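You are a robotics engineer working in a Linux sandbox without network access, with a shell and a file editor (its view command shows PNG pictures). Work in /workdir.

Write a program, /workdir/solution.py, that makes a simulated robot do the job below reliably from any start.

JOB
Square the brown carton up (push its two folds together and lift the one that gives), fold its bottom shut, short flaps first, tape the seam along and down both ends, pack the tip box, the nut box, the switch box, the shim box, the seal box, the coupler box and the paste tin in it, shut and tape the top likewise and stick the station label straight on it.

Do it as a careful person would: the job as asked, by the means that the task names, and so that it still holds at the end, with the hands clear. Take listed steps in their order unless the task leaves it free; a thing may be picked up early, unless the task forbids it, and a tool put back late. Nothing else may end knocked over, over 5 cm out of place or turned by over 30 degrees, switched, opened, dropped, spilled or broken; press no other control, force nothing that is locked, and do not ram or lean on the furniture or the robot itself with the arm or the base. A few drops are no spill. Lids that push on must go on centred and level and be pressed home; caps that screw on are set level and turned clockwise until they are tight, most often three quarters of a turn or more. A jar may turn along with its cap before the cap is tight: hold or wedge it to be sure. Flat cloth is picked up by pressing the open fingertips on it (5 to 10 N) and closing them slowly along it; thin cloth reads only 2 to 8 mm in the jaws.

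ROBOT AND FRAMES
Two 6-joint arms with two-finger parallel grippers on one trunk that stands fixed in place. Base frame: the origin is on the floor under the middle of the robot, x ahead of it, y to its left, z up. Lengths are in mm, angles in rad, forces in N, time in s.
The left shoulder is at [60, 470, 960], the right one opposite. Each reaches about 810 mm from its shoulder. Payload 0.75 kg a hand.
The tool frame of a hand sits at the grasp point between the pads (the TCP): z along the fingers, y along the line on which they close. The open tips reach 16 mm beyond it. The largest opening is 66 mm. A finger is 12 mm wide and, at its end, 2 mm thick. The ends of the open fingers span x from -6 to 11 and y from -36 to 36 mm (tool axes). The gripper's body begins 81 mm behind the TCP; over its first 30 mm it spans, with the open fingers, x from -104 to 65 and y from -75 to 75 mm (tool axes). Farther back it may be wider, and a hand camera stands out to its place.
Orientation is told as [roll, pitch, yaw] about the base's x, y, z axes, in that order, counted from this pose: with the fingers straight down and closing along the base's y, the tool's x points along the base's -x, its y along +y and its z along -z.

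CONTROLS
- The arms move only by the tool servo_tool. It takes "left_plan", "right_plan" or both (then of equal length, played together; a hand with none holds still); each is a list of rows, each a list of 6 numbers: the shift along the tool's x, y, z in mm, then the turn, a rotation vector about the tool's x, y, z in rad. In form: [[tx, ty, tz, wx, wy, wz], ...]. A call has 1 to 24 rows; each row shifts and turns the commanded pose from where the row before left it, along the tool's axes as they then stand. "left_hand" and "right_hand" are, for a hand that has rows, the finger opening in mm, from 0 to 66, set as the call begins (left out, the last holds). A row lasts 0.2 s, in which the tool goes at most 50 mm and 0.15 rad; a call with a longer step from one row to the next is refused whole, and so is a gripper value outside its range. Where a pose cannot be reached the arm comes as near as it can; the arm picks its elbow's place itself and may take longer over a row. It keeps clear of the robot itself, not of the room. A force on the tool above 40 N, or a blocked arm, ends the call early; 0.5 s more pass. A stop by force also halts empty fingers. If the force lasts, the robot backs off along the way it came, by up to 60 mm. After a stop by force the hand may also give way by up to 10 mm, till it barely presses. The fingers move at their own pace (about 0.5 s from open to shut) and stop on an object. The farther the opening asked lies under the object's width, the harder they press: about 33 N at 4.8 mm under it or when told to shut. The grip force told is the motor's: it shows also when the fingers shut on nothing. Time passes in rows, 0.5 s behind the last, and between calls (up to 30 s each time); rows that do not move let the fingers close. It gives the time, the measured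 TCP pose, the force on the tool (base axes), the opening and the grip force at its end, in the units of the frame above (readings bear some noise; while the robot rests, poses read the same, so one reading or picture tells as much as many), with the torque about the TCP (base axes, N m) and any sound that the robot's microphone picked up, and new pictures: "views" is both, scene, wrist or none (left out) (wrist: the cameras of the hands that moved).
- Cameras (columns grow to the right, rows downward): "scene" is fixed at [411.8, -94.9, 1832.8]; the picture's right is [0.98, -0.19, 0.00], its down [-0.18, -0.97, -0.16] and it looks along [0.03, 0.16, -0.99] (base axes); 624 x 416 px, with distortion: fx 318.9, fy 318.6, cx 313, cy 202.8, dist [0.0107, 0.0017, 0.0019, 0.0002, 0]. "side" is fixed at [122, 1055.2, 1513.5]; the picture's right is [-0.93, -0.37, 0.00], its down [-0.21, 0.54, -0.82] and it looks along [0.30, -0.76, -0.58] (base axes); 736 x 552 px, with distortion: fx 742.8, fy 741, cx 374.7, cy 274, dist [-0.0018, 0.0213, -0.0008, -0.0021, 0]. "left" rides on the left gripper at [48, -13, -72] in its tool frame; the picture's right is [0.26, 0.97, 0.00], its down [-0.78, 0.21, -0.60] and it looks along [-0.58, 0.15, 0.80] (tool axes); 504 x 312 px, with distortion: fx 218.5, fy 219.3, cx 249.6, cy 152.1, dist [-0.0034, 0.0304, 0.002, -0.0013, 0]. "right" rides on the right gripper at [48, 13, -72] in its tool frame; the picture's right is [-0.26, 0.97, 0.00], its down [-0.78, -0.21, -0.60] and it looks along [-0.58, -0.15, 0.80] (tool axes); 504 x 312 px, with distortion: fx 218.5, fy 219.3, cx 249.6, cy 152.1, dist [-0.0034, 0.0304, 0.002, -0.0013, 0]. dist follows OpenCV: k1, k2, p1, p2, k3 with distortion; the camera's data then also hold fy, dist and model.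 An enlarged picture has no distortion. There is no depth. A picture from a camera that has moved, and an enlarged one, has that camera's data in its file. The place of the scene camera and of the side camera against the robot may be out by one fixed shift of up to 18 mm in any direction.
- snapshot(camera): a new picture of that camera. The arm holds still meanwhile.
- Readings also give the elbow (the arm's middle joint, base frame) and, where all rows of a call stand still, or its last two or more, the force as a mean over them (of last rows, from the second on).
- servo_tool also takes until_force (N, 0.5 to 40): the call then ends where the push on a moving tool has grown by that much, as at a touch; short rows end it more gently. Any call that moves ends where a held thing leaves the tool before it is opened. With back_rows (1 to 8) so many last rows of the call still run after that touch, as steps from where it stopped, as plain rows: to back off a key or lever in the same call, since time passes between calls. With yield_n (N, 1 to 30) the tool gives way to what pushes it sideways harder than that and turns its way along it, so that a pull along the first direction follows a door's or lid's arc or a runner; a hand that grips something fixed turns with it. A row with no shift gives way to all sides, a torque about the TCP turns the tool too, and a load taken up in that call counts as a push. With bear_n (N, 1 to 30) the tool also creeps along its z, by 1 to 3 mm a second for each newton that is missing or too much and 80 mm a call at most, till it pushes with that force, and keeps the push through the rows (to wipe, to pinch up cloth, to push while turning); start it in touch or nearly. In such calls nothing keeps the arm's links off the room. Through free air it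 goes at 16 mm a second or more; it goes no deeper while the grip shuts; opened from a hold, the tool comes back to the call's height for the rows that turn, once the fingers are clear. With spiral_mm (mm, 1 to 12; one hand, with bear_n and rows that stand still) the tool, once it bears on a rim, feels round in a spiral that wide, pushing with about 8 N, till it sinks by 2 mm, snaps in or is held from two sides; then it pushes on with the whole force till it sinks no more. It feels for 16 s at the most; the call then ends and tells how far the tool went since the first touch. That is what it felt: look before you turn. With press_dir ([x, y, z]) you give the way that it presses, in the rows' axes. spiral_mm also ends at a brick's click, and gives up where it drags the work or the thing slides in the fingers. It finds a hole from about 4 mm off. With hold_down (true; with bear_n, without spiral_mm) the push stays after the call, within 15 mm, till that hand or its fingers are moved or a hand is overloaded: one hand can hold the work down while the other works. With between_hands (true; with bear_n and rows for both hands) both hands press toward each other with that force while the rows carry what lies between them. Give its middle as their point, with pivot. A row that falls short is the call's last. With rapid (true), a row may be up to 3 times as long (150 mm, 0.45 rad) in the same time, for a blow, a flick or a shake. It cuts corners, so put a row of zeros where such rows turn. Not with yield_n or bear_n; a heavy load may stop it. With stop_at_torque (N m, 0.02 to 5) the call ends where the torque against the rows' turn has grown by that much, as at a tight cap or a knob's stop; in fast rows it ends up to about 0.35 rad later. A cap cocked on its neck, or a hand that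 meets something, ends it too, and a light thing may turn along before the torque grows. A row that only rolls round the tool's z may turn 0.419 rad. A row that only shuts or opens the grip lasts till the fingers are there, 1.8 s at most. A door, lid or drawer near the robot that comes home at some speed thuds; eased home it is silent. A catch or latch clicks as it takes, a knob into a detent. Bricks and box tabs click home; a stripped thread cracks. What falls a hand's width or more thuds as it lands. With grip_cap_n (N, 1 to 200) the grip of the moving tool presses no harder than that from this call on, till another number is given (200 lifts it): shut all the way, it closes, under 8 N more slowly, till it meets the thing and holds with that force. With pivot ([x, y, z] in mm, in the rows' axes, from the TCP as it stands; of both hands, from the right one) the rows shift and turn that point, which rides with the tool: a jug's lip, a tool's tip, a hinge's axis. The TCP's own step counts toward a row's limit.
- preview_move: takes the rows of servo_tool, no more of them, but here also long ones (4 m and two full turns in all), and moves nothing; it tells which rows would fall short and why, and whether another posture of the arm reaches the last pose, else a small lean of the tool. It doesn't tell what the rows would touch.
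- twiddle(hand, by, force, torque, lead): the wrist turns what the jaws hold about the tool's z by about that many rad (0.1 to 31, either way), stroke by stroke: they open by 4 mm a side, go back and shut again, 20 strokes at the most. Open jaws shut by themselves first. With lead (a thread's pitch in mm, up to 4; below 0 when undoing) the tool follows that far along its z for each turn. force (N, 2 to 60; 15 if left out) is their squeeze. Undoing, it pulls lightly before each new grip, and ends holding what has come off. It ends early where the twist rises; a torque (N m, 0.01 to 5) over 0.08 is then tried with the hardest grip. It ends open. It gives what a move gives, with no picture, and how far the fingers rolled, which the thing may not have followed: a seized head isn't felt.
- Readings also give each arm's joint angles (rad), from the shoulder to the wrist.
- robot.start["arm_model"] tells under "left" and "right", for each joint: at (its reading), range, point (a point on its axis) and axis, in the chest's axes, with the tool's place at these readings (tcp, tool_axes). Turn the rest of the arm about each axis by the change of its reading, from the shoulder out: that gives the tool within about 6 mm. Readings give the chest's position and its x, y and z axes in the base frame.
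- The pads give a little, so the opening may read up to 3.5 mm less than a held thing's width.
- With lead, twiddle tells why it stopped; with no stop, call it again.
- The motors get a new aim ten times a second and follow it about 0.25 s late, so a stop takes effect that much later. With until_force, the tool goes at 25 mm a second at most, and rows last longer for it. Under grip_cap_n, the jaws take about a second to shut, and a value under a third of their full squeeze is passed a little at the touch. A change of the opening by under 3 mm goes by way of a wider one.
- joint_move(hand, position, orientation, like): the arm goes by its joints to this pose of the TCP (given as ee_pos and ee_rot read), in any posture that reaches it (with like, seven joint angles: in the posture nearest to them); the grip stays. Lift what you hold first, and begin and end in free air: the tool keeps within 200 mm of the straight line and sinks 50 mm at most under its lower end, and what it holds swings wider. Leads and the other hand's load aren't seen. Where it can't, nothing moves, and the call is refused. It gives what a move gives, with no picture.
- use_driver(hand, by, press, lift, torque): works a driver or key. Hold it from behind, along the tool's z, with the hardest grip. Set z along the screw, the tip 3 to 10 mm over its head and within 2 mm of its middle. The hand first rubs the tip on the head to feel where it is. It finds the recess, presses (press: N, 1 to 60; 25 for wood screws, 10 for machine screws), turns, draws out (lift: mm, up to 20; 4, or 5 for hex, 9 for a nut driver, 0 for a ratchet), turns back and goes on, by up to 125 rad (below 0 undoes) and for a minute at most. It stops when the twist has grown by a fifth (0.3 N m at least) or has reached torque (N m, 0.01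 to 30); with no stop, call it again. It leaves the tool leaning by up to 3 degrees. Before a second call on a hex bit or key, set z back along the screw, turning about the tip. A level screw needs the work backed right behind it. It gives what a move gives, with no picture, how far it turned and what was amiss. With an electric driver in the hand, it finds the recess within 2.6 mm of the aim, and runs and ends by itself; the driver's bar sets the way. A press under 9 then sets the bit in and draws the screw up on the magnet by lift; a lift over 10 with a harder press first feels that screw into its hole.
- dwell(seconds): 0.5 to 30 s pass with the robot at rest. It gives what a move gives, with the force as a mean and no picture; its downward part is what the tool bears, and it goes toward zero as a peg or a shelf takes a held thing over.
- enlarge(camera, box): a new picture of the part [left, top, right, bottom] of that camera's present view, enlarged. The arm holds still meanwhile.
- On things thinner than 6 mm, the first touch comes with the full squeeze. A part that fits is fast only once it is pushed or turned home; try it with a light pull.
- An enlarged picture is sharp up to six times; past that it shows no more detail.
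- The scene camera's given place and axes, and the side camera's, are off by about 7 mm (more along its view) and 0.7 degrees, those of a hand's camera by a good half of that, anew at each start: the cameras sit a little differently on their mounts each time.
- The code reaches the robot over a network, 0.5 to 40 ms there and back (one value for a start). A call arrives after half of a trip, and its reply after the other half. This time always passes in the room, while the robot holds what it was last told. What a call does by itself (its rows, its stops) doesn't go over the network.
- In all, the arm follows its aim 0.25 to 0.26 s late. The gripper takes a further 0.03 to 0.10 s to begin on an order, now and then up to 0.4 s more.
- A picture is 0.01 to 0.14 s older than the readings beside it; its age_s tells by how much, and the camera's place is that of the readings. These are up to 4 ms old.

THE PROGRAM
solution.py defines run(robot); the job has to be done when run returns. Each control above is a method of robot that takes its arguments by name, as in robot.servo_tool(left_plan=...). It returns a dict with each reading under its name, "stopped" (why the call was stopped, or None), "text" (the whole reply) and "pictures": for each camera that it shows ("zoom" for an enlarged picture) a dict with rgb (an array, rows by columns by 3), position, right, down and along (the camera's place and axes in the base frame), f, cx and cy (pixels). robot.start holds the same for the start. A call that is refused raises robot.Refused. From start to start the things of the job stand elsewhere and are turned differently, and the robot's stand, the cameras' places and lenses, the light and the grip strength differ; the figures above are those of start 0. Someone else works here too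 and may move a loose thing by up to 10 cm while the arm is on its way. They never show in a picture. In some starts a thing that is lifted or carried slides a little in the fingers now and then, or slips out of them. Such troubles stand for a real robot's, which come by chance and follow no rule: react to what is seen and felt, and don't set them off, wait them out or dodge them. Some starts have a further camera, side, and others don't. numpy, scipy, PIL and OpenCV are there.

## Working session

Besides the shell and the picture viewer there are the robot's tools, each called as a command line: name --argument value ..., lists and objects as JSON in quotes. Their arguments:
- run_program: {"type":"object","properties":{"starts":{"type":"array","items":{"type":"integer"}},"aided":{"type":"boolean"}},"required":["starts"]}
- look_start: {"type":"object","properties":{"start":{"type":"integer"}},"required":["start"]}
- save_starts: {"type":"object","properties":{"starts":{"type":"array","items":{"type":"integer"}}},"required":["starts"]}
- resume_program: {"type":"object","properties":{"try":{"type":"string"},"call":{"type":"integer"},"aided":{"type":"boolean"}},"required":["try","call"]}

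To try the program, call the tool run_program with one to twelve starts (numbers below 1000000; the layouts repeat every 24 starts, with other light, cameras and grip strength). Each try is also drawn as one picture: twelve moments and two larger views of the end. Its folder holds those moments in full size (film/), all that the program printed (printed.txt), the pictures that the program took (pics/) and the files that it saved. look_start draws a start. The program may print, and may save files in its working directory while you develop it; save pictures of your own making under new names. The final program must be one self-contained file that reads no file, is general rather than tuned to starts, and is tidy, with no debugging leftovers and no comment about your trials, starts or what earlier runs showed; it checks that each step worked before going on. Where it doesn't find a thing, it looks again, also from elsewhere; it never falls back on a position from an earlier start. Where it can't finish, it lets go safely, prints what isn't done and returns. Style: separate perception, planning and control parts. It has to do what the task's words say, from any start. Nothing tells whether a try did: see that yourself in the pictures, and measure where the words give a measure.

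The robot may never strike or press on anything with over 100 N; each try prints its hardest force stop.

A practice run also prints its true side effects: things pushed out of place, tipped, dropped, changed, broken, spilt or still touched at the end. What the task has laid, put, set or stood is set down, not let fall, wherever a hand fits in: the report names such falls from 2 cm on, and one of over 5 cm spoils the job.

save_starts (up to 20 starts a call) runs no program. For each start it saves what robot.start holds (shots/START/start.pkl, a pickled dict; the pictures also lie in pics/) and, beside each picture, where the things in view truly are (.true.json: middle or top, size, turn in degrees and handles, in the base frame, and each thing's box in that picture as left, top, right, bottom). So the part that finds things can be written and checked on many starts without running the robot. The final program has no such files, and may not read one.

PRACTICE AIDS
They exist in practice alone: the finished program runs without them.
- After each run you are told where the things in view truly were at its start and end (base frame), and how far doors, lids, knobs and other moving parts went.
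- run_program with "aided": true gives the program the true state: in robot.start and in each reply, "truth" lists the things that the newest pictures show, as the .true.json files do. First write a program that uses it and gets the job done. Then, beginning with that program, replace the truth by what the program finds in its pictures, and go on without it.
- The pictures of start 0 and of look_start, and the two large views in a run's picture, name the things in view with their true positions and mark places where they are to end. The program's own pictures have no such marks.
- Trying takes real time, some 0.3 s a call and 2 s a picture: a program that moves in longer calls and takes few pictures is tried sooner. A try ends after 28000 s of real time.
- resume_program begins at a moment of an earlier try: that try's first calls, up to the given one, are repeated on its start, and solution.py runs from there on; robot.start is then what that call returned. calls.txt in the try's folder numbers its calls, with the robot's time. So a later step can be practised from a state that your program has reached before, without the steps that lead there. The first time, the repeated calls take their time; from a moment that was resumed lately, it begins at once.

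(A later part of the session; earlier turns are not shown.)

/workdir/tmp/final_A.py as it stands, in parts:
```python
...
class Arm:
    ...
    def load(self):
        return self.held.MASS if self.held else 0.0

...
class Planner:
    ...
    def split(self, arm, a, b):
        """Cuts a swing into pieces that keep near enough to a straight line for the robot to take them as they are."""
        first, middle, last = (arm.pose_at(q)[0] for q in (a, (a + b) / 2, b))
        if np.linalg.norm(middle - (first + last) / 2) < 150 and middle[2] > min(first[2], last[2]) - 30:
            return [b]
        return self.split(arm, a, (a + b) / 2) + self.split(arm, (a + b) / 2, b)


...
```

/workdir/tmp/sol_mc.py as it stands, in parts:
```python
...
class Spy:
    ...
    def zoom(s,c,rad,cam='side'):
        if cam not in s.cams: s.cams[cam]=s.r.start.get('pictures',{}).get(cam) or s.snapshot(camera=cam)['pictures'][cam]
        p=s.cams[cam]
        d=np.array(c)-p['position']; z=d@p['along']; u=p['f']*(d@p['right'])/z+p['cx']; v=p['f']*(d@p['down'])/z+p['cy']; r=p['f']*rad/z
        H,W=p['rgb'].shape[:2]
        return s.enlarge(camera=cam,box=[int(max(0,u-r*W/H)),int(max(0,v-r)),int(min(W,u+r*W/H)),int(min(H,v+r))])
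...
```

```bash
cd /workdir && cat src/ctl.py
```

```text
# ---------------------------------------------------------------------------
# Control
# ---------------------------------------------------------------------------

class Failed(Exception):
    """A step cannot be done, or its check says that it did not work."""


class Arm:
    """One arm: its kinematics, its measured errors and the state of its command."""

    UPPER, FORE, HAND, BEND, REACH = 305.94, 300.0, 199.7, 0.1974, 592.0
    LOW = vec(-3.054, -1.815, 0.55, -3.054, -1.832, -3.054)
    HIGH = vec(3.054, 1.221, 3.106, 3.054, 2.199, 3.054)
    SOFTNESS = vec(0.8, 0.155, 0.15, 0.5, 0.5, 0.5)     # degrees for each N m
    MOST_SAG = 5.8      # degrees; the robot takes an arm that trails its command much farther for blocked

    def __init__(self, name):
        self.name = name
        self.sign = 1.0 if name == 'right' else -1.0
        self.shoulder = vec(60, -470 * self.sign, 960)
        self.zero = np.zeros(6)     # true joint angles minus their readings
        self.base = np.zeros(3)     # true place of the shoulder minus its given one
        self.held = None            # the thing in its jaws
        self.steady = False         # whether it has to stay where it is, to hold something down
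        self.cargo = np.zeros((0, 4))   # spheres round what it holds, in the tool's frame
        self.push = np.zeros(3)     # the force that the hand is to exert
        self.contact = EZ * TIP     # and where, in the tool's axes
        self.joints = self.goal = self.command = self.reading = None
        self.lead = np.zeros(6)     # how far the command runs ahead of the goal
        self.opening = self.asked = self.force = None

    def read(self, reply):
        name = self.name
        self.joints = np.delete(np.array(reply[name + '_joint angles'], float), 2)
        self.reading = (vec(*reply[name + '_ee_pos']),
                        Rotation.from_euler('xyz', reply[name + '_ee_rot']).as_matrix() @ TOOL_DOWN)
        self.opening = reply[name + '_grip_width']
        self.force = vec(*reply[name + '_wrist_force'])

    def commanded(self, pose):
        """Takes note that the robot has set its command to this pose by itself."""
        self.command, self.goal, self.lead, self.push = pose, self.joints, np.zeros(6), np.zeros(3)

    def chain(self, q):
        """Elbow, wrist, TCP, tool axes and the joints' axes for the given angles."""
        waist = rot_exp(EZ * self.sign * q[0])
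        elbow = self.shoulder + waist @ vec(np.sin(q[1] + self.BEND), 0, np.cos(q[1] + self.BEND)) * self.UPPER
        fore = waist @ rot_exp(EY * (q[1] + q[2])) @ rot_exp(EZ * self.sign * q[3])
        wrist = elbow + fore[:, 2] * self.FORE
        axes = fore @ rot_exp(EY * q[4]) @ rot_exp(EZ * self.sign * q[5])
        hinges = np.array([EZ * self.sign, waist[:, 1], waist[:, 1], fore[:, 2] * self.sign, fore[:, 1],
                           axes[:, 2] * self.sign])
        return elbow, wrist, wrist + axes[:, 2] * self.HAND, axes, hinges

    def pose_at(self, joints):
        """Where the tool truly is at these readings."""
        place, axes = self.chain(joints + self.zero)[2:4]
        return place + self.base, axes

    @property
    def pose(self):
        return self.pose_at(self.joints)

    @property
    def target(self):
        return self.pose_at(self.goal)

    @property
    def tip(self):
        place, axes = self.pose
        return place + axes[:, 2] * TIP

    @property
    def give(self):
        """How far the point of contact is held off its target."""
        pose, target = self.pose, self.target
        return pose[0] - target[0] + (pose[1] - target[1]) @ self.contact

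    @property
    def side_force(self):
        """How hard the hand presses sideways, told by how far the soft waist joint is held back."""
        place, axes = self.pose
        lever = np.hypot(*(place + axes @ self.contact - self.shoulder)[:2]) / 1000
        return abs(np.degrees(self.goal + self.lead - self.joints)[0]) / self.SOFTNESS[0] / lever

    @property
    def load(self):
        return self.held.MASS if self.held else 0.0

    @property
    def busy(self):
        return bool(self.held or self.steady)

    @property
    def lost(self):
        """Whether the jaws have shut although they ought to hold something solid."""
        return self.load > 0 and self.opening < 12

    def take(self, thing):
        """Takes note of what the hand holds, or of None."""
        if self.held:
            self.held.arm = None
        self.held, self.contact, self.cargo = thing, EZ * TIP, np.zeros((0, 4))
        if thing:
            thing.arm, self.cargo, (self.contact, axes) = self, thing.spheres(), inverse(thing.grip)
            self.cargo[:, :3] = self.contact + self.cargo[:, :3] @ axes.T

    def within_reach(self, pose):
        """The pose, leaning a little about the point of contact where the wrist would be out of reach."""
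        spot, wrist = pose[0] + pose[1] @ self.contact, pose[0] - pose[1][:, 2] * self.HAND
        reach = wrist - self.shoulder - self.base
        if np.linalg.norm(reach) < self.REACH:
            return pose
        axis = np.cross(unit(reach), wrist - spot) + 1e-6
        lean = min((np.linalg.norm(reach) - self.REACH) / np.linalg.norm(axis), 0.2)
        return tip_at(spot, rot_exp(unit(axis) * lean) @ pose[1], self.contact)

    def postures(self, pose):
        """The joint readings, for both ways of the wrist, that bring the tool truly to this pose."""
        pose = self.within_reach(pose)
        reach = pose[0] - self.base - pose[1][:, 2] * self.HAND - self.shoulder
        cosine = (reach @ reach - self.UPPER ** 2 - self.FORE ** 2) / (2 * self.UPPER * self.FORE)
        if abs(cosine) > 1:
            return []
        waist, bend = np.arctan2(reach[1], reach[0]), np.arccos(cosine)
        lean = (np.arctan2(np.hypot(reach[0], reach[1]), reach[2])
                - np.arctan2(self.FORE * np.sin(bend), self.UPPER + self.FORE * cosine))
        m = (rot_exp(EZ * waist) @ rot_exp(EY * (lean + bend))).T @ pose[1]
        pitch, s = np.arccos(np.clip(m[2, 2], -1, 1)), self.sign
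        return [vec(s * waist, lean - self.BEND, bend + self.BEND, s * np.arctan2(k * m[1, 2], k * m[0, 2]),
                    k * pitch, s * np.arctan2(k * m[2, 1], -k * m[2, 0])) - self.zero for k in (1, -1)]

    def nearest(self, pose, joints):
        options = [joints + wrap(q - joints, 2 * np.pi) for q in self.postures(pose)]
        return min(options, key=lambda q: np.abs(q - joints).sum(), default=None)

    def slack(self, joints):
        """The least room (rad) that the joints have to their limits, and the wrist to the axis of the waist."""
        ahead = np.sin(joints[..., 1] + self.BEND) + np.sin(joints[..., 1] + joints[..., 2])
        return min((joints - self.LOW).min(), (self.HIGH - joints).min(), ahead.min() - 0.25)

    def trace(self, joints, poses, step=25.0):
        """The joints along straight lines through the poses, or None where the arm cannot follow."""
        track, here = [joints], self.pose_at(joints)
        for pose in poses:
            distance, angle = gap(here, pose)
            count = int(max(distance, angle * 200) / step) + 1
            for i in range(1, count + 1):
                joints = self.nearest(blend(here, pose, i / count), joints)
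                if joints is None or self.slack(joints) < 0.02:
                    return None
                track.append(joints)
            here = pose
        return np.array(track)

    def lead_range(self, joints):
        """The lead that carries each joint backward and forward against its friction and its sag."""
        elbow, wrist, place, axes, hinges = self.chain(joints)
        masses = ((0.8, (self.shoulder + elbow) / 2, 1), (0.75, (elbow + wrist) / 2, 2),
                  (0.8, wrist + axes @ vec(-15, 0, 70), 5), (self.load, place + axes[:, 2] * 40, 5))
        pivots = np.array([self.shoulder, self.shoulder, elbow, wrist, wrist, wrist])
        torques = [np.cross(centre - pivots, hinges)[:, 2] * mass * 0.00981 * (np.arange(6) <= last)
                   for mass, centre, last in masses]
        torque = sum(torques) - (np.cross(place + axes @ self.contact - pivots, self.push) * hinges).sum(1) / 1000
        sag = np.clip(torque * self.SOFTNESS, -self.MOST_SAG, self.MOST_SAG)
        friction = 0.15 + np.abs(torque) * vec(0, 0.095, 0.09, 0, 0, 0)
        return np.radians(-sag - friction), np.radians(-sag + friction)

    def row_to(self, joints, push):
        """The servo row that takes the arm on to these joint angles, exerting that force."""
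        self.push = push
        self.lead = np.clip(self.lead + 15 * (joints - self.goal), *self.lead_range(joints))
        self.goal = joints
        before, self.command = self.command, self.chain(joints + self.lead)[2:4]
        distance, angle = gap(before, self.command)
        self.command = blend(before, self.command, 1 / max(1, distance / 49.5, angle / 0.148))
        shift, axes = compose(inverse(before), self.command)
        return [float(v) for v in (*shift, *rot_log(axes))]


class Rig:
    """Both arms: smooth moves along true poses, with the joints' friction made up for."""

    def __init__(self, robot):
        self.robot = robot
        self.arms = {name: Arm(name) for name in HANDS}
        self.left, self.right = self.arms.values()
        self.rips = 0       # how often tape has been heard to rip off its roll since it last snapped
        self.note(robot.start)
        for arm in self.arms.values():
            arm.commanded(arm.reading)

    def note(self, reply):
        for arm in self.arms.values():
            arm.read(reply)
        *before, after = str(reply.get('heard')).split('snap')
        self.rips = after.count('rip') + (0 if before else self.rips)
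        return reply

    def check(self, reply):
        """Raises Failed where a move ended early; the robot then holds the arms where they are."""
        if reply['stopped'] or 'out of reach' in reply['text']:
            for arm in self.arms.values():
                arm.commanded(arm.reading)
            raise Failed(f"a move ended early ({reply['stopped'] or 'out of reach'})")
        for arm in self.arms.values():
            if arm.lost:
                raise Failed(f'the {arm.name} hand has lost what it held')

    def play(self, tracks, **options):
        """Takes the arms together along their tracks, which have joint angles and a force for each row."""
        count = max(map(len, tracks.values()))
        for part in np.array_split(range(count), -(-count // 24)):
            plans = {arm.name + '_plan': [arm.row_to(*track[row]) for row in part] for arm, track in tracks.items()}
            self.check(self.note(self.robot.servo_tool(**plans, **options)))

    def swing(self, arm, joints):
        """Takes an arm to a posture by the robot's own joint move, unless that is refused or the load is heavy."""
        pose = arm.chain(joints)[2:4]
        if arm.load < 0.3:
            with contextlib.suppress(self.robot.Refused):
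                reply = self.note(self.robot.joint_move(hand=arm.name, position=pose[0].tolist(),
                                                        orientation=euler(pose[1] @ TOOL_DOWN),
                                                        like=np.insert(joints, 2, 0).tolist()))
                arm.commanded(pose)
                return self.check(reply)
        return self.glide(arm, joints)

    def glide(self, arm, joints):
        """Takes an arm to a posture by servo rows that turn all its joints evenly."""
        start = arm.goal
        eighths = self.lengths([arm.pose_at(q) for q in np.linspace(start, joints, 9)])
        length = max(8 * eighths.max(), 200 * np.abs(joints - start).max())
        self.play({arm: [(start + (joints - start) * done / length, arm.push) for done in self.pace(length, 28)]})
        if np.abs(arm.joints - joints).max() > 0.3:
            arm.commanded(arm.command)
            raise Failed(f'the {arm.name} arm has taken another posture')

    def move(self, left=None, right=None, speed=170.0, wait=0, push=None, **options):
        """Moves the hands together, along straight lines, through a pose or a list of poses each.

        push names the force that a hand is to exert from the end of the first leg on.
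        """
        paths = {arm: [arm.target] + (poses if isinstance(poses, list) else [poses])
                 for arm, poses in ((self.left, left), (self.right, right)) if poses is not None}
        more = {arm: (push or {}).get(arm.name, arm.push) - arm.push for arm in paths}
        legs = np.max([self.lengths(path) for path in paths.values()], 0)
        legs[0] = max(legs[0], *(2 * np.linalg.norm(force) for force in more.values()))
        marks = np.interp(self.pace(legs.sum(), speed * 0.2), np.cumsum([0, *legs]), np.arange(len(legs) + 1))
        tracks = {arm: [] for arm in paths}
        for arm, path in paths.items():
            joints = arm.goal
            for mark in [*marks, *[len(legs)] * wait]:
                leg = min(int(mark), len(legs) - 1)
                joints = arm.nearest(blend(path[leg], path[leg + 1], mark - leg), joints)
                if joints is None:
                    raise Failed(f'the {arm.name} hand cannot reach {path[leg + 1][0].round()}')
                tracks[arm].append((joints, arm.push + more[arm] * min(mark, 1)))
        self.play(tracks, **options)

    @staticmethod
    def lengths(poses):
        """The length of each leg of a way; a turn counts as a distance."""
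        return np.array([max(distance, angle * 280, 1e-3) for distance, angle in map(gap, poses, poses[1:])])

    @staticmethod
    def pace(length, step):
        """Distances along a way, one for each row, that start and end gently."""
        for count in itertools.count(1):
            index = np.arange(count)
            steps = np.minimum(step, np.minimum(8.0 * 2.0 ** np.minimum(index, 4), 2.5 ** np.minimum(count - index, 5)))
            if steps.sum() >= length:
                return np.cumsum(steps) * length / steps.sum()

    def go(self, arm, poses, opening=None, push=None, **options):
        if push is not None:
            options['push'] = {arm.name: push}
        if opening is not None:
            options[arm.name + '_hand'] = arm.asked = float(opening)
        self.move(**{arm.name: poses}, **options)

    def bear(self, arm, newtons):
        """Presses a hand down until it reads at least that force."""
        for _ in range(5):
            if arm.force[2] < newtons:
                more = min(newtons + 2 - arm.force[2], 12)
                self.go(arm, shifted(arm.target, -EZ), push=arm.push - EZ * more, wait=2)

    def lower(self, arm, way, heights):
        """Goes down a way, height by height, until the hand or its load rests. Gives the height at which it does."""
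        free = arm.give[2]
        for height in heights:
            self.go(arm, way(height), speed=35)
            if arm.give[2] > free + 3:
                break
        return height + arm.give[2] - free

    def pause(self, seconds):
        self.note(self.robot.dwell(seconds=seconds))

    def grip(self, arm, opening, **options):
        self.go(arm, arm.target, opening, wait=2, **options)
```

```bash
cd /workdir && ./vv 5 $(for i in 530 540 560 565 569 579 598 599 603 620 624 648 657 675 679; do echo runs/085_start153/pics/${i}_zoom.png; done); cat src/plan.py
```

```text
# ---------------------------------------------------------------------------
# Planning
# ---------------------------------------------------------------------------

# The table top, the robot's platform and the feet of its arms.
FURNITURE = [(vec(*centre), np.eye(3), vec(*half)) for centre, half in (
    ((700, 0, TABLE - 100), (480, 900, 100)), ((0, 0, 803), (180, 620, 30)),
    ((60, 470, 900), (70, 70, 90)), ((60, -470, 900), (70, 70, 90)))]

# Stages of taping: the roller's place along and above the seam, and the gun's tilt.
WALL, SEAM = Carton.END + Gun.ROLLER, Gun.ROLLER - 1
GUN_READY = -160, -44, 7
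UP_TAIL = [(-WALL, up, tilt) for up, tilt in ((-45, 6), (-34, 7), (-24, 8), (-17, 9), (-12, 10), (-8, 12))]
FIRST_HALF = [(-111, SEAM, 12), (-109, SEAM, 12), (-60, SEAM, 8), (10, SEAM, 0)]
SECOND_HALF = [(65, SEAM, 12), (114, SEAM, 12)]
DOWN_HEAD = [(WALL, up, tilt) for up, tilt in ((-8, 52), (-20, 54), (-32, 55), (-46, 55), (-52, 55), (-58, 55))]

BENCH = vec(395, -60, 150)      # the carton's place and yaw at which both arms get at its flaps best

Plan = namedtuple('Plan', 'score way track')


class Planner:
    """Chooses ways for the arms that keep them clear of the things, of each other and of their limits."""

    def __init__(self, arms):
        self.arms = list(arms)
        self.things = []
        self.random = np.random.default_rng(0)

    def obstacles(self, without=(), extra=()):
        things = [thing for thing in self.things if not thing.arm and thing not in without]
        return Blocks([*FURNITURE, *extra, *(block for thing in things for block in thing.blocks())])

    def beside(self, thing, extra=()):
        """What else stands on the table."""
        return Blocks([*extra, *(block for other in self.things if other is not thing for block in other.blocks())])

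    def partner(self, arm):
        """The spheres of the other arm."""
        other, = (a for a in self.arms if a is not arm)
        return arm_spheres(other, other.joints)

    @staticmethod
    def clearance(arm, joints, blocks, partner=None, opening=None, touching=False):
        """The least distance of an arm from the blocks, the other arm and itself.

        With touching, the fingertips and what they hold may meet the blocks.
        """
        centres, radii = arm_spheres(arm, joints, opening)
        loose = slice((len(arm.cargo) + FINGERTIPS) * touching, -4)
        distances = [blocks.distance(centres[loose]) - radii[loose],
                     cdist(centres[:-13], centres[-10:]) - radii[:-13, None] - radii[-10:] + 12]
        if partner is not None:
            distances.append(cdist(centres, partner[0]) - radii[:, None] - partner[1] - 8)
        return min(d.min() for d in distances)

    def rate(self, arm, joints, poses, scenes, partner=None, opening=None, touching=True):
        """How good a way is, from 0 (just possible) to 1, and its track of joint angles."""
        track = arm.trace(joints, poses)
        if track is None:
            return -np.inf, None
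        margins = [arm.slack(track) / 0.25, (0.62 - np.abs(np.diff(track, axis=0)).max()) / 0.3,
                   np.abs(track[:, 4]).min() / 0.25]
        places, room = np.array([arm.pose_at(q)[0] for q in track]), 1
        for pose, blocks in zip(poses, scenes if isinstance(scenes, list) else itertools.repeat(scenes)):
            joints = arm.nearest(pose, track[np.linalg.norm(places - pose[0], axis=1).argmin()])
            lean = gap(pose, arm.pose_at(joints))[1]
            room = min(room, self.clearance(arm, joints, blocks, partner, opening, touching) / 10,
                       -2 * lean if lean > 0.02 else 1)
        margins = np.minimum([*margins, room], 1)
        return 0.7 * margins.min() + 0.3 * margins.mean() * (margins.min() > 0), track

    def choose(self, arm, grasp, stages, options, scenes, like=None, **how):
        """The best plan for going through the poses grasp(*stage, **option).

        options lists each parameter's values, the preferred ones first. The arm may
        begin in either posture, unless like gives joint angles to keep near to.
        """
        best = Plan(-np.inf, None, None)
        for ranks in sorted(itertools.product(*(range(len(values)) for values in options.values())), key=sum):
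            cost = 0.04 * sum(ranks)
            if best.score > 0.96 - cost:
                break
            way = functools.partial(grasp, **{key: options[key][rank] for key, rank in zip(options, ranks)})
            if any(max(map(arm.slack, arm.postures(way(*stages[end]))), default=-1) < 0.02 for end in (0, -1)):
                continue
            poses = [way(*stage) for stage in stages]
            postures = arm.postures(poses[0])
            for joints in postures if like is None else [min(postures, key=lambda q: np.abs(q - like).sum())]:
                score, track = self.rate(arm, joints, poses, scenes, **how)
                score -= cost + 0.004 * np.abs(joints - arm.joints).sum()
                best = max(best, Plan(score, way, track), key=lambda plan: plan.score)
        return best

    def bench(self, carton, gun, arm, edge):
        """The place and yaw to which the carton can slide so that the tape gun has the easiest run along it."""
        def strain(place):
            return max(taping_reach(carton.moved(*place), gun, arm), 535) + np.linalg.norm((place - BENCH) / (5, 5, 2))

        hand = compose(gun.pose, (vec(-275, 34.5, 0), np.eye(3))) + (vec(35, 80, 30),)
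        others = self.beside(carton, [hand])
        xs = max(375, edge + 110) + np.arange(0, 61, 15)
        for place in sorted(itertools.product(xs, range(-130, -39, 10), range(135, 156, 5)), key=strain):
            if all(others.distance(carton.footprint(pose)).min() > 14 * share
                   for pose, share in carriage(carton, *place, 0)[:1:-1]):
                return place
        raise Failed('there is no room for taping')

    def free_place(self, thing, slides, ease):
        """A copy of a thing after the least of the slides (x, y, yaw) that leaves it clear and easy to work on."""
        others = self.beside(thing)
        for slide in sorted(slides, key=lambda slide: np.linalg.norm(np.multiply(slide, (1, 1, 5)))):
            way = [thing.moved(*thing.state[:3] + np.multiply(slide, share)) for share in np.linspace(0, 1, 4)]
            first, *between, last = (others.distance(stop.footprint()).min() for stop in way)
            if last > 8 and min(between) > min(first, 0) and ease(way[-1]) > 0.45:
                return way[-1]
        raise Failed(f'there is no room round the {thing.name}')

    def retreat(self, arm):
        """A pose by which a hand comes away from what it is near to, or None if it is in free air or has no way."""
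        blocks, partner = self.obstacles(), self.partner(arm)
        room, back = self.clearance(arm, arm.joints, blocks, partner), -arm.target[1][:, 2]
        for way in (back, unit(back + EZ), EZ) if room < 25 else ():
            pose = shifted(arm.target, way * 60)
            track = arm.trace(arm.goal, [pose])
            if track is not None and all(self.clearance(arm, q, blocks, partner) > min(room - 3, 5) for q in track):
                return pose
        return None

    def route(self, arm, goal, opening=None):
        """Joint angles by which an arm can swing to the goal through free air, or None."""
        blocks, partner, start = self.obstacles(), self.partner(arm), arm.joints
        ends = [(q, self.clearance(arm, q, blocks, partner, opening)) for q in (start, goal)]

        def free(a, b):
            for joints in np.linspace(a, b, 3 + int(self.sweep(a, b) / 20))[1:]:
                need = min(30, *(room - 3 + 0.15 * self.sweep(q, joints) for q, room in ends))
                if arm.slack(joints) < -0.1 or self.clearance(arm, joints, blocks, partner, opening) < need:
                    return False
            return True

        lifts = sorted(itertools.product((0, 0.15, 0.3, 0.5, 0.8), repeat=2),
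                       key=lambda lift: sum(lift) + np.count_nonzero(lift))
        detours = [[q - vec(0, k, 0, 0, 0, 0) for q, k in zip((start, goal), lift) if k] for lift in lifts]
        noise = self.random.normal(size=(500, 2, 6)) * vec(0.25, 0.3, 0.3, 0.3, 0.4, 0.3)
        detours += [list(np.array([start, goal]) + n - vec(0, 0.4, 0, 0, 0, 0)) for n in noise]
        for detour in detours:
            stops = [start, *detour, goal]
            if all(arm.slack(q) > 0 for q in detour) and all(map(free, stops, stops[1:])):
                return [q for a, b in zip(stops, stops[1:]) for q in self.split(arm, a, b)]
        return None

    @staticmethod
    def sweep(a, b):
        """About how far the hand's parts go between two postures."""
        return np.linalg.norm((b - a) * vec(550, 550, 450, 200, 220, 120))

    def split(self, arm, a, b):
        """Cuts a swing into pieces that keep near enough to a straight line for the robot to take them as they are."""
        first, middle, last = (arm.pose_at(q)[0] for q in (a, (a + b) / 2, b))
        if np.linalg.norm(middle - (first + last) / 2) < 150 and middle[2] > min(first[2], last[2]) - 30:
            return [b]
        return self.split(arm, a, (a + b) / 2) + self.split(arm, (a + b) / 2, b)


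def swept(arm, track, opening=None):
    """The spheres of an arm all along a track."""
    return tuple(map(np.concatenate, zip(*(arm_spheres(arm, joints, opening) for joints in track[::2]))))


def raised(arm, height):
    """The arm's target lifted to that height, and drawn in as far as its reach needs."""
    place, axes = arm.target
    wrist = vec(*place[:2], height) - axes[:, 2] * arm.HAND - arm.shoulder
    share = min(1, np.sqrt(560 ** 2 - wrist[2] ** 2) / np.hypot(*wrist[:2]))
    return vec(*(place[:2] + wrist[:2] * (share - 1)), height), axes


def drawn_back(pose, distance):
    return shifted(pose, -pose[1][:, 2] * distance)


def taping_reach(carton, gun, arm):
    """How far the wrist has to go from the shoulder to tape a carton that stands so."""
    wrists = [drawn_back(roll_gun(carton, gun, *stage), arm.HAND)[0] for stage in UP_TAIL + DOWN_HEAD]
    return np.linalg.norm(wrists - arm.shoulder, axis=1).max()


def viewpoints(arm, place):
    """Postures, as unlike as can be, from which an arm's camera sees a place."""
    for toward, down, roll, wrist in ((0, 30, 135, 0), (120, 30, 135, 0), (90, 30, -135, 0), (60, 30, 135, 1),
                                      (90, 30, 90, 1), (60, 50, 0, 1), (120, 30, 135, 1), (0, 50, 0, 1)):
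        hand = aim(toward * arm.sign, down, roll * arm.sign)
        postures = arm.postures(tip_at(place, hand, (-70, -12 * arm.sign, 250)))
        if postures and arm.slack(postures[wrist]) > 0:
            yield postures[wrist]


def carriage(carton, x, y, yaw, roll):
    """The carton's poses on its way to a new place, each with the share of the way that is done."""
    start, (old_yaw, old_roll), way = carton.pose, carton.state[[2, carton.ROLL]], []
    for share in np.linspace(0, 1, 7):
        axes = turn(EZ, old_yaw + (yaw - old_yaw) * share) @ turn(EX, old_roll + roll * share)
        place = vec(*(start[0][:2] * (1 - share) + vec(x, y) * share), carton.rest_height(axes))
        way.append(((place + EZ * (20 if roll else 3), axes), share))
    return [(start, 0), *way, ((place, axes), 1)]


# The ways in which a hand meets a thing. Each gives a tool pose; the planner chooses the keyword parameters.

def press_top(thing, up, *, side, lean):
    """Fingertips on the middle of a thing's top. A hand that leans far is rolled so that its pads still touch first."""
    x, y, z = thing.pose[0]
    return tip_at((x, y, 2 * z - TABLE + up), aim(thing.state[2] + side, 90 - lean, 180 * (lean > 35)))


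def stop_fold(carton, inward, up, lean, *, along):
    """Shut fingers standing on the table at the lying carton's left fold."""
    place, axes = carton.pose
    fold = (carton.LENGTH + carton.WIDTH * cosd(carton.state[carton.SKEW])) / 2
    spot = vec(*place[:2], TABLE + up) + axes @ vec(fold + 11 - inward, 0, along)
    return tip_at(spot, aim(carton.state[2], 90 + lean))


def fork_fold(carton, skew, inward, up=0.0, *, along):
    """Open jaws with the lower tip at the lying carton's right fold, as that rises to the given angle."""
    place, axes = carton.pose
    hinge = (carton.WIDTH * cosd(carton.state[carton.SKEW]) - carton.LENGTH) / 2
    skew = max(skew, carton.state[carton.SKEW] - 2)
    spot = vec(hinge + inward - carton.WIDTH * cosd(skew), carton.THICK + up + carton.WIDTH * sind(skew), along)
    hand = aim(carton.state[2], np.interp(skew, (0, 15, 45, 95, 135), (75, 72, 60, 60, 45)), 90)
    return tip_at(vec(*place[:2], TABLE) + axes @ spot, hand, (0, -31, TIP))


def hold_wall(side, pose, share, off=0.0, up=0.0, *, spin, first, last):
    """Open fingertips, both on a short wall. The hand's slant goes from first to last on the way."""
    out, slant = EX * (2 - side), first + (last - first) * share
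    hand = np.column_stack([np.cross(out, EZ), EZ, -out]) @ turn(EZ, spin) @ turn(EY, slant)
    spot = out * (Carton.LENGTH / 2 + Carton.THICK + off + 5.5 * sind(abs(slant)))
    return shifted(compose(pose, tip_at(spot, hand)), EZ * up)


def touch_wall(side, pose, share, off=0.0, up=0.0, *, spin, out, first, last):
    """Shut fingertips on a short wall.

    On the way, the wrist's outward lean runs through out, and its lean to the near side goes from first to last.
    """
    hand = leaning(spin, np.interp(share, (0.6, 1), out) * (2 - side), first + (last - first) * share)
    spot = vec((2 - side) * (Carton.LENGTH / 2 + Carton.THICK + 1 + off + 5.5 * abs(hand[0, 0])), 0, 10)
    return shifted(compose(pose, tip_at(spot, hand)), EZ * up)


def on_flap(carton, side, angle, along, reach, off, hand):
    """Shut fingertips on the outside of a flap, so far from its hinge."""
    place, axes = carton.hinge(side, angle)
    along *= np.sign(axes[:2, 0].sum())
    spot = place + axes @ vec(along, 2.5 + 5.5 * abs(hand[:, 0] @ axes[:, 1]) + off, reach)
    return compose(carton.pose, tip_at(spot, hand))


def push_short(carton, side, angle, off=0.0, *, spin, out, near):
    """Fingertips that follow a short flap down. They near its hinge, so that the hand stays clear of the long flaps."""
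    out = np.interp(angle, (0, 90, 135), (out + 30, out + 12, out))
    reach = np.interp(angle, (50, 110), (62, 27))
    return on_flap(carton, side, angle, 0, reach, off, leaning(spin, out * (2 - side), near))


def pinch_far(carton, angle, back=0.0, *, pitch):
    """Jaws on the head end of the far flap."""
    place, axes = carton.hinge(FAR, angle)
    return compose(carton.pose, tip_at(place + axes @ vec(-92 - back, 0, 60), turn(-EX, angle) @ aim(180, pitch)))


def wedge_shorts(carton, up, *, pitch):
    """Open fingers in the gap between the short flaps, which their backs hold down."""
    spot = vec(0, -12 + max(0, up - 30) / 2, Carton.HINGE[HEAD] + up)
    return compose(carton.pose, tip_at(spot, aim(-90, pitch)))


def push_near(carton, angle, off=0.0, *, toward):
    """Fingertips that follow the near flap down."""
    return on_flap(carton, NEAR, angle, -10, 66, off, aim(toward, 25 + angle / 6))


def straddle(carton, angle, off=0.0, *, pitch):
    """Open fingertips that bring the far flap down and end on both sides of the seam."""
    return shifted(on_flap(carton, FAR, angle, 65, 60, off, aim(180, pitch)), carton.pose[1][:, 1] * 27)


def hold_far(carton, up, *, toward, pitch):
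    """Open fingertips on the shut far flap, clear of the tape's way."""
    return compose(carton.pose, tip_at((10, -62, Carton.TOP + 5.5 * cosd(pitch) + up), aim(toward, pitch)))


def roll_gun(carton, gun, along, up, tilt, twist=0.0):
    """The gun nose down over the seam, its roller so far along it and above it, its handle tilted ahead.

    It is canted a little, so that pressing seats its tail in the palm. The hand is tilted
    further by the twist that the handle takes in the jaws when the roller is pressed sideways.
    """
    axes = turn(EY, tilt) @ np.column_stack([-EZ, -EX, EY]) @ turn(EY, 1)
    grip = tip_at(gun.hold[:3], turn(EZ, twist) @ gun.grip[1])
    return compose(compose(carton.pose, (vec(along, 0, Carton.TOP + up), axes)), grip)


def pick_gun(gun, up, *, askew, ahead=0):
    """Jaws on the gun's handle, at its place on the table or a little ahead of it."""
    spot = gun.hold[:3] + vec(ahead + max(0, up - 35) / 2, 0, up)
    return compose(gun.home, tip_at(spot, aim(askew, max(gun.hold[3], gun.HOLD[3]), 180)))


def clasp_gun(gun, up, roll=0.0, *, spin, pitch):
    """Jaws from above on the gun's handle, rolled so far to the left."""
    place, axes = gun.home
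    spot = place + axes @ vec(-190, gun.HOLD[1], -3) + EZ * up
    return tip_at(spot, turn(EZ, gun.state[2]) @ turn(-EX, roll) @ aim(0, pitch, spin))


def carry_gun(gun, carton, share, *, height, swerve):
    """The gun between its place and the carton. The jaws stay level, and its weight keeps its tail in the palm."""
    first, last = (drawn_back(pose, Arm.HAND)[0] for pose in (compose(gun.home, gun.grip),
                                                             roll_gun(carton, gun, *GUN_READY)))
    wrist = last + (first + (90, -swerve, 0) - last) * (1 - share ** vec(1, 2, 1))
    wrist[2] = np.interp(share, (0.7, 1), (height, last[2]))
    yaw, pitch = np.interp(share, (0, 0.8), (-20, carton.state[2] - 270)), np.interp(share, (0.6, 1), (55, 90))
    axes = turn(EZ, yaw) @ turn(EY, pitch) @ turn(EZ, GUN_READY[2] * share ** 2)
    return tip_at(wrist, axes @ gun.grip[1], -EZ * Arm.HAND)


def pick_good(good, up, back=0.0, *, spin):
    """Jaws across a good on the table."""
    return compose((good.home[0] + EZ * up, turn(EZ, good.state[2] + spin)), drawn_back(good.grip, back))


def stow_good(carton, good, up, out=0.0):
    """A held good with its lowest edge so far above the carton's floor, and the hand's body between the long flaps."""
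    along, _, tilt = good.slot
    axes = turn(EX, tilt)
    body = axes @ drawn_back(good.grip, 88)[0]
    spot = vec(along, np.sign(tilt) * (out - 2) - body[1], np.abs(axes[2]) @ good.size / 2 - Carton.FLOOR + up)
    return compose(compose(carton.pose, (spot, axes)), good.grip)


def pinch_label(label, ahead, up, *, askew, roll, pitch=35):
    """Jaws, one above the other, on the label's end, which they bend up."""
    spot = Label.PINCH + vec(ahead, 0, up)
    return compose(label.home, tip_at(spot, turn(EY, pitch) @ aim(askew, 0, roll)))


def lay_label(carton, ahead, up, *, side, spin, **grip):
    """The same, over the label's place on the carton."""
    label = Label()
    label.lie_on(carton, side, spin)
    return pinch_label(label, ahead, up, **grip)


def dab_label(label, along, up, *, spin, lean):
    """Open fingertips across the stuck label."""
    return compose(label.home, tip_at((along, 0, up), leaning(spin, lean, 0)))
```

View /workdir/tmp/a.png

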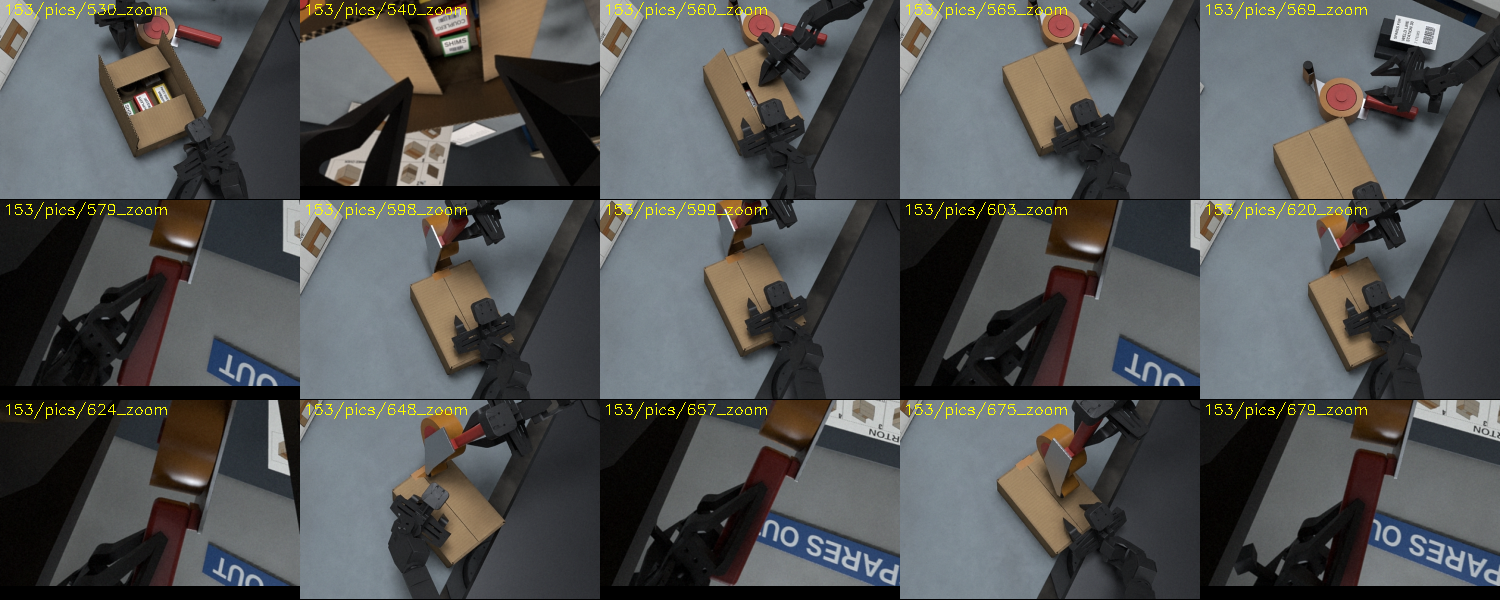

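```bash
cd /workdir && grep -n "def measure_hold" -A48 src/see.py; grep -n "class Gun" -A62 src/things.py; python3 - <<'E'
import json,glob
for f in sorted(glob.glob('runs/085_start153/pics/*zoom.json')):
    j=json.load(open(f))
    n=int(f.split('/')[-1][:3])
    if 200<n<260 or 565<n<790: print(n,[round(v) for v in j['position']],round(j['f']),end=' | ')
E
```

```text
240:    def measure_hold(self, gun):
241-        """Measures, from the other hand, how the tape gun sits in the jaws."""
242-        before, picture = gun.hold.copy(), self.picture('left', gun.blocks()[0][0], 130)
243-        picture.spheres = []
244-        share, count = adjust(gun, [picture], [(gun.hold, (8, 0, 4, 5))], (30, 20, 12, 6, 4, 3))
245-        if share < 0.3 or count < 15:
246-            gun.hold[:] = before
247-        gun.arm.take(gun)
248-
249-    def calibrate(self, carton, pictures):
250-        """Measures the errors of the arms and the cameras from many pictures of the flat carton."""
251-        errors = [(self.cameras['scene'].error, (6, 6, 10, 0.01, 0.01, 0.01))]
252-        for name, arm in self.rig.arms.items():
253-            camera = self.cameras[name]
254-            camera.grey = table_grey([picture for picture in pictures if picture.camera is camera])
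255-            errors += [(arm.zero, np.radians([1.5, 0.8, 0.8, 3, 1.5, 3])), (arm.base, (3, 3, 3)),
256-                       (camera.error, (3, 3, 7, 0.007, 0.007, 0.007))]
257-        if adjust(carton, pictures, [(carton.state, (20, 20, 3)), *errors], (40, 30, 20, 12, 6, 3, 3))[0] > 0.7:
258-            return True
259-        for values, _ in errors:
260-            values[:] = 0
261-        return False
262-
263-
204:class Gun(Thing):
205-    """The tape gun. Its frame sits in the roller: x toward the nose, z along the roller."""
206-
207-    height = 29.0
208-    VIEW, GRID, YAWS = 250, 4, np.arange(-75, 76, 3)
209-    MASS, ROLLER, ROLL = 0.5, 12.0, vec(-106, 61, 0)
210-    PRESS = 6.0                     # the force on the roller at which the tape takes hold
211-    HOLD = (-178, 34.5, -3, 38)     # the fingertips' place on it and the hand's pitch
212-
213-    def __init__(self):
214-        super().__init__('tape gun', 620, -340)
215-        self.hold = vec(*self.HOLD)
216-        self.standing = False       # whether a fall has left it on its roller and its tail
217-
218-    @property
219-    def home(self):
220-        place, axes = super().home
221-        if self.standing:
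222-            return place + EZ * (self.ROLLER - self.height), axes @ turn(EY, -7) @ turn(EX, 90)
223-        return place, axes
224-
225-    @property
226-    def grip(self):
227-        return tip_at(self.hold[:3], aim(0, self.hold[3], 180))
228-
229-    def shape(self):
230-        handle = vec(-232, 34.5, 0), np.eye(3)
231-        return [(*handle, vec(64, 11, 11)), (*handle, vec(64, 6.99, 15)),
232-                (vec(-30, 12, 0), turn(EZ, -20), vec(44, 14, 26)),
233-                *((self.ROLL, turn(EZ, angle), vec(51, 21, 26)) for angle in (0, 45, 90, 135))]
234-
235-    def spheres(self):
236-        drooping_nose = (0, 0, -40, 14), (-35, 22, -20, 27)
237-        return np.array([(0, 0, -14, 14), (0, 0, 14, 14), (-35, 22, 0, 27), (-285, 34.5, 0, 16), *drooping_nose,
238-                         *((*centre, 30) for centre in circle(self.ROLL, 28, 6)[0])])
239-
240-    def variants(self):
241-        other = copy.deepcopy(self)
242-        other.standing = not self.standing
243-        return [other]
244-
245-    def marks(self, eye):
246-        place, axes = self.pose
247-        handle = Blocks(self.blocks()[:2]).outline(eye, 'red', 6)
248-        if self.standing:
249-            roll = Blocks(self.blocks()[3:]).outline(eye, 'orange', 9)
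250-            return [handle, roll._replace(parts=roll.parts + 3)]
251-        hub = self.mark(*circle(self.ROLL + EZ * 26, 37.5), 'red')
252-        return [handle, hub] if unit(eye - place) @ axes[:, 2] > 0.3 else [handle]
253-
254-
255-class Label(Thing):
256-    """The station label. Its x runs from the end that is pinched to the other."""
257-
258-    HALF = vec(57, 38, 0.5)
259-    PINCH = vec(-43, 0, 0)
260-
261-    def __init__(self):
262-        super().__init__('station label', 480, -450)
263-        self.height, self.grip = 75.0, None
264-
265-    def lie_on(self, carton, side, spin):
266-        """Takes note that it lies along the seam of the shut carton, in the middle of one long flap."""
209 [313, 333, 1808] 772 | 214 [313, 333, 1808] 776 | 218 [313, 333, 1808] 960 | 229 [231, -11, 952] 506 | 569 [313, 333, 1808] 960 | 579 [262, 32, 867] 506 | 598 [313, 333, 1808] 826 | 599 [313, 333, 1808] 814 | 603 [262, 32, 867] 521 | 620 [313, 333, 1808] 814 | 624 [262, 32, 867] 438 | 648 [313, 333, 1808] 806 | 657 [164, 88, 866] 521 | 675 [313, 333, 1808] 803 | 679 [163, 87, 866] 533 | 696 [313, 333, 1808] 799 | 700 [163, 86, 866] 542 | 718 [313, 333, 1808] 803 | 722 [163, 86, 866] 542 | 740 [313, 333, 1808] 803 | 744 [163, 86, 866] 537 | 764 [313, 333, 1808] 803 | 780 [313, 333, 1808] 960 | 
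```

```bash
cd /workdir && ./vv 3 $(for i in 229 579 603 624 657 700 598 599 620; do echo runs/085_start153/pics/${i}_zoom.png; done); cat dev/h3.py; cat dev/main.py; cat tl
```

```text
def wallpic(job,spy,arm,sg):
    carton=job.carton; ahead=carton.pose[1][:,0]; c=carton.pose[0]+ahead*123*sg+EZ*(5 if carton.lower.min()>45 else 20); az=carton.state[2]+(180 if sg>0 else 0)
    for daz,dn,ro in itertools.product((0,-25,25,-45,45),(30,45,60),(180,90,-90,0)):
        P=tip_at(c,aim(az+daz,dn,ro),(-70,-12*arm.sign,170))
        q=max(arm.postures(P),key=arm.slack,default=None)
        if q is not None and arm.slack(q)>0 and Planner.clearance(arm,q,job.planner.obstacles(),job.planner.partner(arm))>25 and (P[0]+P[1]@V(48,0,-72)-c)@ahead*sg>80 and job.planner.route(arm,q):
            job.travel(arm,q); cv2.imwrite(f'v{spy.n:03d}_{arm.name}.jpg',job.eyes.picture(arm.name,c,90).rgb.astype('u1')[...,::-1]); job.park(arm); break
def after(name,job,spy):
    if 'gun back' in name or 'shim' in name or 'label' in name:
        for cam in ('scene','side'):
            try: cv2.imwrite(f'v{spy.n+0:03d}_{cam}.jpg',spy.zoom(job.carton.pose[0]+EZ*40,170,cam)['pictures']['zoom']['rgb'][...,::-1])
            except Exception: pass
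    if 'gun back' in name:
        job.park(job.right); wallpic(job,spy,job.left,1); wallpic(job,spy,job.right,-1)
# ---- dev harness
import io,base64,zlib,time,traceback
class _P(pickle.Pickler):
    def persistent_id(s,o):
        if isinstance(o,Spy): return 'spy'
        if isinstance(o,(type,type(unit))) and globals().get(o.__name__) is o and not o.__module__.startswith(('scipy','numpy','collections')): return o.__name__
        if isinstance(o,np.ndarray) and o.size>100000: return o.shape
def dump(job):
    b=io.BytesIO(); _P(b).dump(job); return b.getvalue()
def undump(b,spy):
    u=pickle.Unpickler(io.BytesIO(b)); u.persistent_load=lambda k: spy if k=='spy' else np.zeros(k) if isinstance(k,tuple) else globals()[k]; return u.load()
def true_state(thing,truth,T):
    if isinstance(thing,Carton):
        k=true_carton(truth)
        if not k: return None
        c,R,a,ang,_=k; names='flbr'; e='t'
        if R[:,2]@thing.pose[1][:,2]<0: R=R*V(1,-1,-1); a=180-a; names='blfr'; e='b'
        return V(*c[:2],thing.state[2]+wrap(azimuth(R[:,0])-thing.state[2]),a,np.degrees(np.arctan2(R[2,1],R[2,2])),*[ang.get(n+e,np.nan) for n in names])
    t=T.get(thing.name) or T.get('red '+thing.name)
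    if not t: return None
    if isinstance(thing,Gun): return V(*(V(*t['centre'])-turn(EZ,t['yaw'])@V(-142.2,52.8,0))[:2],t['yaw'])
    return V(*t['centre'][:2],thing.state[2]+wrap(t['yaw']-thing.state[2],90)*(thing.name!='paste tin'))
def why(arm,p,grasp,stages,options,scenes,partner=None,opening=None,like=None,touching=True):
    T=p.track; S=np.minimum(T-arm.LOW,arm.HIGH-T); D=np.abs(np.diff(T,axis=0)); pl=np.array([arm.pose_at(q)[0] for q in T]); R=[]
    for i,(st,B) in enumerate(zip(stages,scenes if isinstance(scenes,list) else itertools.repeat(scenes))):
        P=p.way(*st); q=arm.nearest(P,T[np.linalg.norm(pl-P[0],axis=1).argmin()]); c,r=arm_spheres(arm,q,opening); d=(B.distance(c)-r)[FINGERTIPS:-4]; k=Planner.clearance(arm,q,B,partner,opening,True)
        R.append((round(k),i,f'sph{d.argmin()+FINGERTIPS}@{c[d.argmin()+FINGERTIPS].round()}' if d.min()<=k else 'self' if Planner.clearance(arm,q,B,None,opening,True)<=k else 'other'))
    return f'slack {S.min():.2f} q{S.argmin()%6+1}@{S.argmin()//6}/{len(T)} step {D.max():.2f} room {min(R)}'
def run(robot):
    spy=Spy(robot); DRY='DRY' in globals(); out=open('dev.txt','w'); t00=time.time()
    def log(*a):
        print(f'[{spy.n+BASE[0]} {spy.t:.0f}s]',*a,file=out,flush=True)
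        if DRY: print(*a)
    _pr=print
    def pr(*a,**k):
        _pr(*a,**k)
        if 'file' not in k and not DRY: _pr(f'[{spy.n+BASE[0]}] PRINT',*a,file=out,flush=True)
    globals()['print']=pr; globals()['log']=spy.say=log; BASE=[0]; first=0
    _adj=adjust; last={}
    def adj(*a): last['q']=_adj(*a); last['a']=a; return last['q']
    globals()['adjust']=adj; _loc=Eyes.locate
    def loc(s,thing,*a,**k):
        if DRY: return robot.locate(thing)
        before=copy.deepcopy(thing); ok=_loc(s,thing,*a,**k); tr=true_state(thing,spy.truth,spy.T); L=last['a']
        log('see',thing.name,ok,'%.2f %d'%last['q'],thing.state,'ERR',None if tr is None else thing.state-tr)
        open(f'see{spy.n+BASE[0]:03d}.pkl','wb').write(dump((before,a,k,tr,[(p.camera,p.joints,p.spheres,p.call) for p in L[1]]))); return ok
    _mh=Eyes.measure_hold
    def mh(s,gun):
        if DRY: return True
        h0=gun.hold.copy(); ok=_mh(s,gun); h=compose(inverse(true_gun(spy.T['red tape gun'],gun.arm.pose)),gun.arm.pose)
        log('hold',ok,'%.2f %d'%last['q'],gun.hold,'true',h[0]+h[1][:,2]*16,'%.1f'%np.degrees(np.arcsin(-h[1][2,2])),'roller err',compose(h,inverse(gun.grip))[0])
        open(f'hold{spy.n+BASE[0]:03d}.pkl','wb').write(dump((gun,h0,h,[(p.camera,p.joints,p.spheres,p.call) for p in last['a'][1]]))); return ok
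    Eyes.measure_hold=mh
    Eyes.locate=loc; _pic=Eyes.picture
    def pic(s,*a): p=_pic(s,*a); p.call=DRY or dict(png=cv2.imencode('.png',p.rgb.astype('u1'))[1].tobytes(),f=p.focal[0],fy=p.focal[1],cx=p.centre[0],cy=p.centre[1],dist=p.distortion); return p
    Eyes.picture=pic; _ch=Planner.choose
    def ch(s,arm,*a,**k):
        t=time.process_time(); p=_ch(s,arm,*a,**k); log('plan',arm.name,'%.2f'%p.score,p.way and (p.way.func.__name__,p.way.keywords,p.track[0]),'%.1fs'%(time.process_time()-t),p.way and why(arm,p,*a,**k)); return p
    Planner.choose=ch; _go=Rig.move
    def mv(s,left=None,right=None,*a,**k):
        try: _go(s,left,right,*a,**k)
        finally:
            if not DRY and 'onmove' in globals(): onmove(job,spy,left,right)
            if not DRY: log('  mv',*[f'{A.name[0]} {A.tip.round()} give {A.give.round()} F {A.force.round()} g{A.opening:.0f}' for A,p in((s.left,left),(s.right,right)) if p is not None],'C',np.round(true_state(job.carton,spy.truth,spy.T) if true_carton(spy.truth) else 0))
            if not DRY and s.right.held is job.gun and right is not None and true_carton(spy.truth) and any('gun' in t['name'] for t in spy.truth):
                G=true_gun(spy.T['red tape gun'],s.right.pose); h=compose(inverse(G),s.right.pose); log('     ',gunrep(G,*true_carton(spy.truth)[:2]),'hold',h[0]+h[1][:,2]*16,'%.1f'%np.degrees(np.arcsin(-h[1][2,2])),'Fw %.1f'%s.right.side_force)
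    Rig.move=mv; _sw=Rig.glide
    def sw(s,arm,q):
        q0=arm.joints
        try: _sw(s,arm,q)
        finally: log('  glide',arm.name,q0,q,arm.joints-q)
    Rig.glide=sw; _ca=Job.carry
    def ca(s,*a,**k): log('carry',np.round(a),k); return _ca(s,*a,**k)
    Job.carry=ca; _lp=Job.peel_label
    def lp(s): _lp(s); log('pair','%.2f'%s.laying.score,list(s.laying.way.keywords.values()))
    Job.peel_label=lp; _dr=Job.drag
    def dr(s,a,o,t,g): log('pair','DRAG',t.name,(g.state-t.state)[:3]); _dr(s,a,o,t,g)
    Job.drag=dr
    if STATES:
        f=spy.snapshot(camera='scene')['pictures']['scene']['position']; key=min(STATES,key=lambda k:np.abs(V(*k)-f).sum())
        first,BASE[0],b=STATES[key]; job=undump(zlib.decompress(base64.b64decode(b)),spy); job.rig.note(spy.start)
        for A in (job.left,job.right): A.__dict__={**Arm(A.name).__dict__,**A.__dict__}
        job.planner.__dict__={**Planner([]).__dict__,**job.planner.__dict__}
        job.gun.__dict__={**Gun().__dict__,**job.gun.__dict__}
        _E=Eyes; globals()['Eyes']=lambda r:None; job.__dict__={**Job(spy).__dict__,**job.__dict__}; globals()['Eyes']=_E
        if 'upgrade' in globals(): upgrade(job)
    else: job=Job(spy)
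    if DRY: robot.attach(job,globals())
    try:
        for i,(name,step) in list(enumerate(job.steps()))[first:LAST]:
            if 'experiment' in globals() and STATES: experiment(job,spy); break
            log('STEP',i,name); job.attempt(name,step) if RETRY else step()
            if not DRY:
                if 'after' in globals(): after(name,job,spy)
                spy.dwell(seconds=0.5); pickle.dump((tuple(map(float,job.eyes.cameras['scene'].mount[0])),i+1,spy.n+BASE[0],dump(job)),open(f'state{i+1}.pkl','wb'))
                if i==0: [log('cal',a.name,np.degrees(a.zero),a.base,job.eyes.cameras[a.name].error*V(1,1,1,57,57,57),job.edge) for a in (job.left,job.right)]
        print('OK t=%.0f real=%.0f'%(spy.t,time.time()-t00))
    except Exception as e:
        log(traceback.format_exc()); print('FAIL',i,name,repr(e)[:150],'line',[f'{f.name}:{f.lineno}' for f in traceback.extract_tb(e.__traceback__)][1:4],'call',spy.n+BASE[0])
    if not DRY:
        for cam in ('side','scene'):
            try: spy.zoom(job.carton.pose[0],260,cam)
            except Exception: pass
        spy.save()
#!/usr/bin/env python3
# tl run : tape log
import sys,re
h='';g='';on=True
for l in open(f'runs/{sys.argv[1]}/dev.txt'):
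    if 'STEP' in l: on='taping' in l
    if 'heard: ' in l: h=re.search(r"heard: ([^']*)",l)[1]
    if ' mv r' in l: g=re.sub(r'[ .]+',' ',re.search(r'give \[(.*?)\]',l)[1]).replace('-0','0')
    m=re.match(r'\[(\d+) .*roller \[(.*?)\] tilt (\S+).*skew (?P<s>\S+).*Fw (\S+)',l)
    if m and on: print(m[1],*[round(float(x)) for x in m[2].split()],'t'+m[3],'s'+m['s'],'F'+m[5],'g('+g.strip()+')',h.upper(),end=' | '); h=''
print()
```

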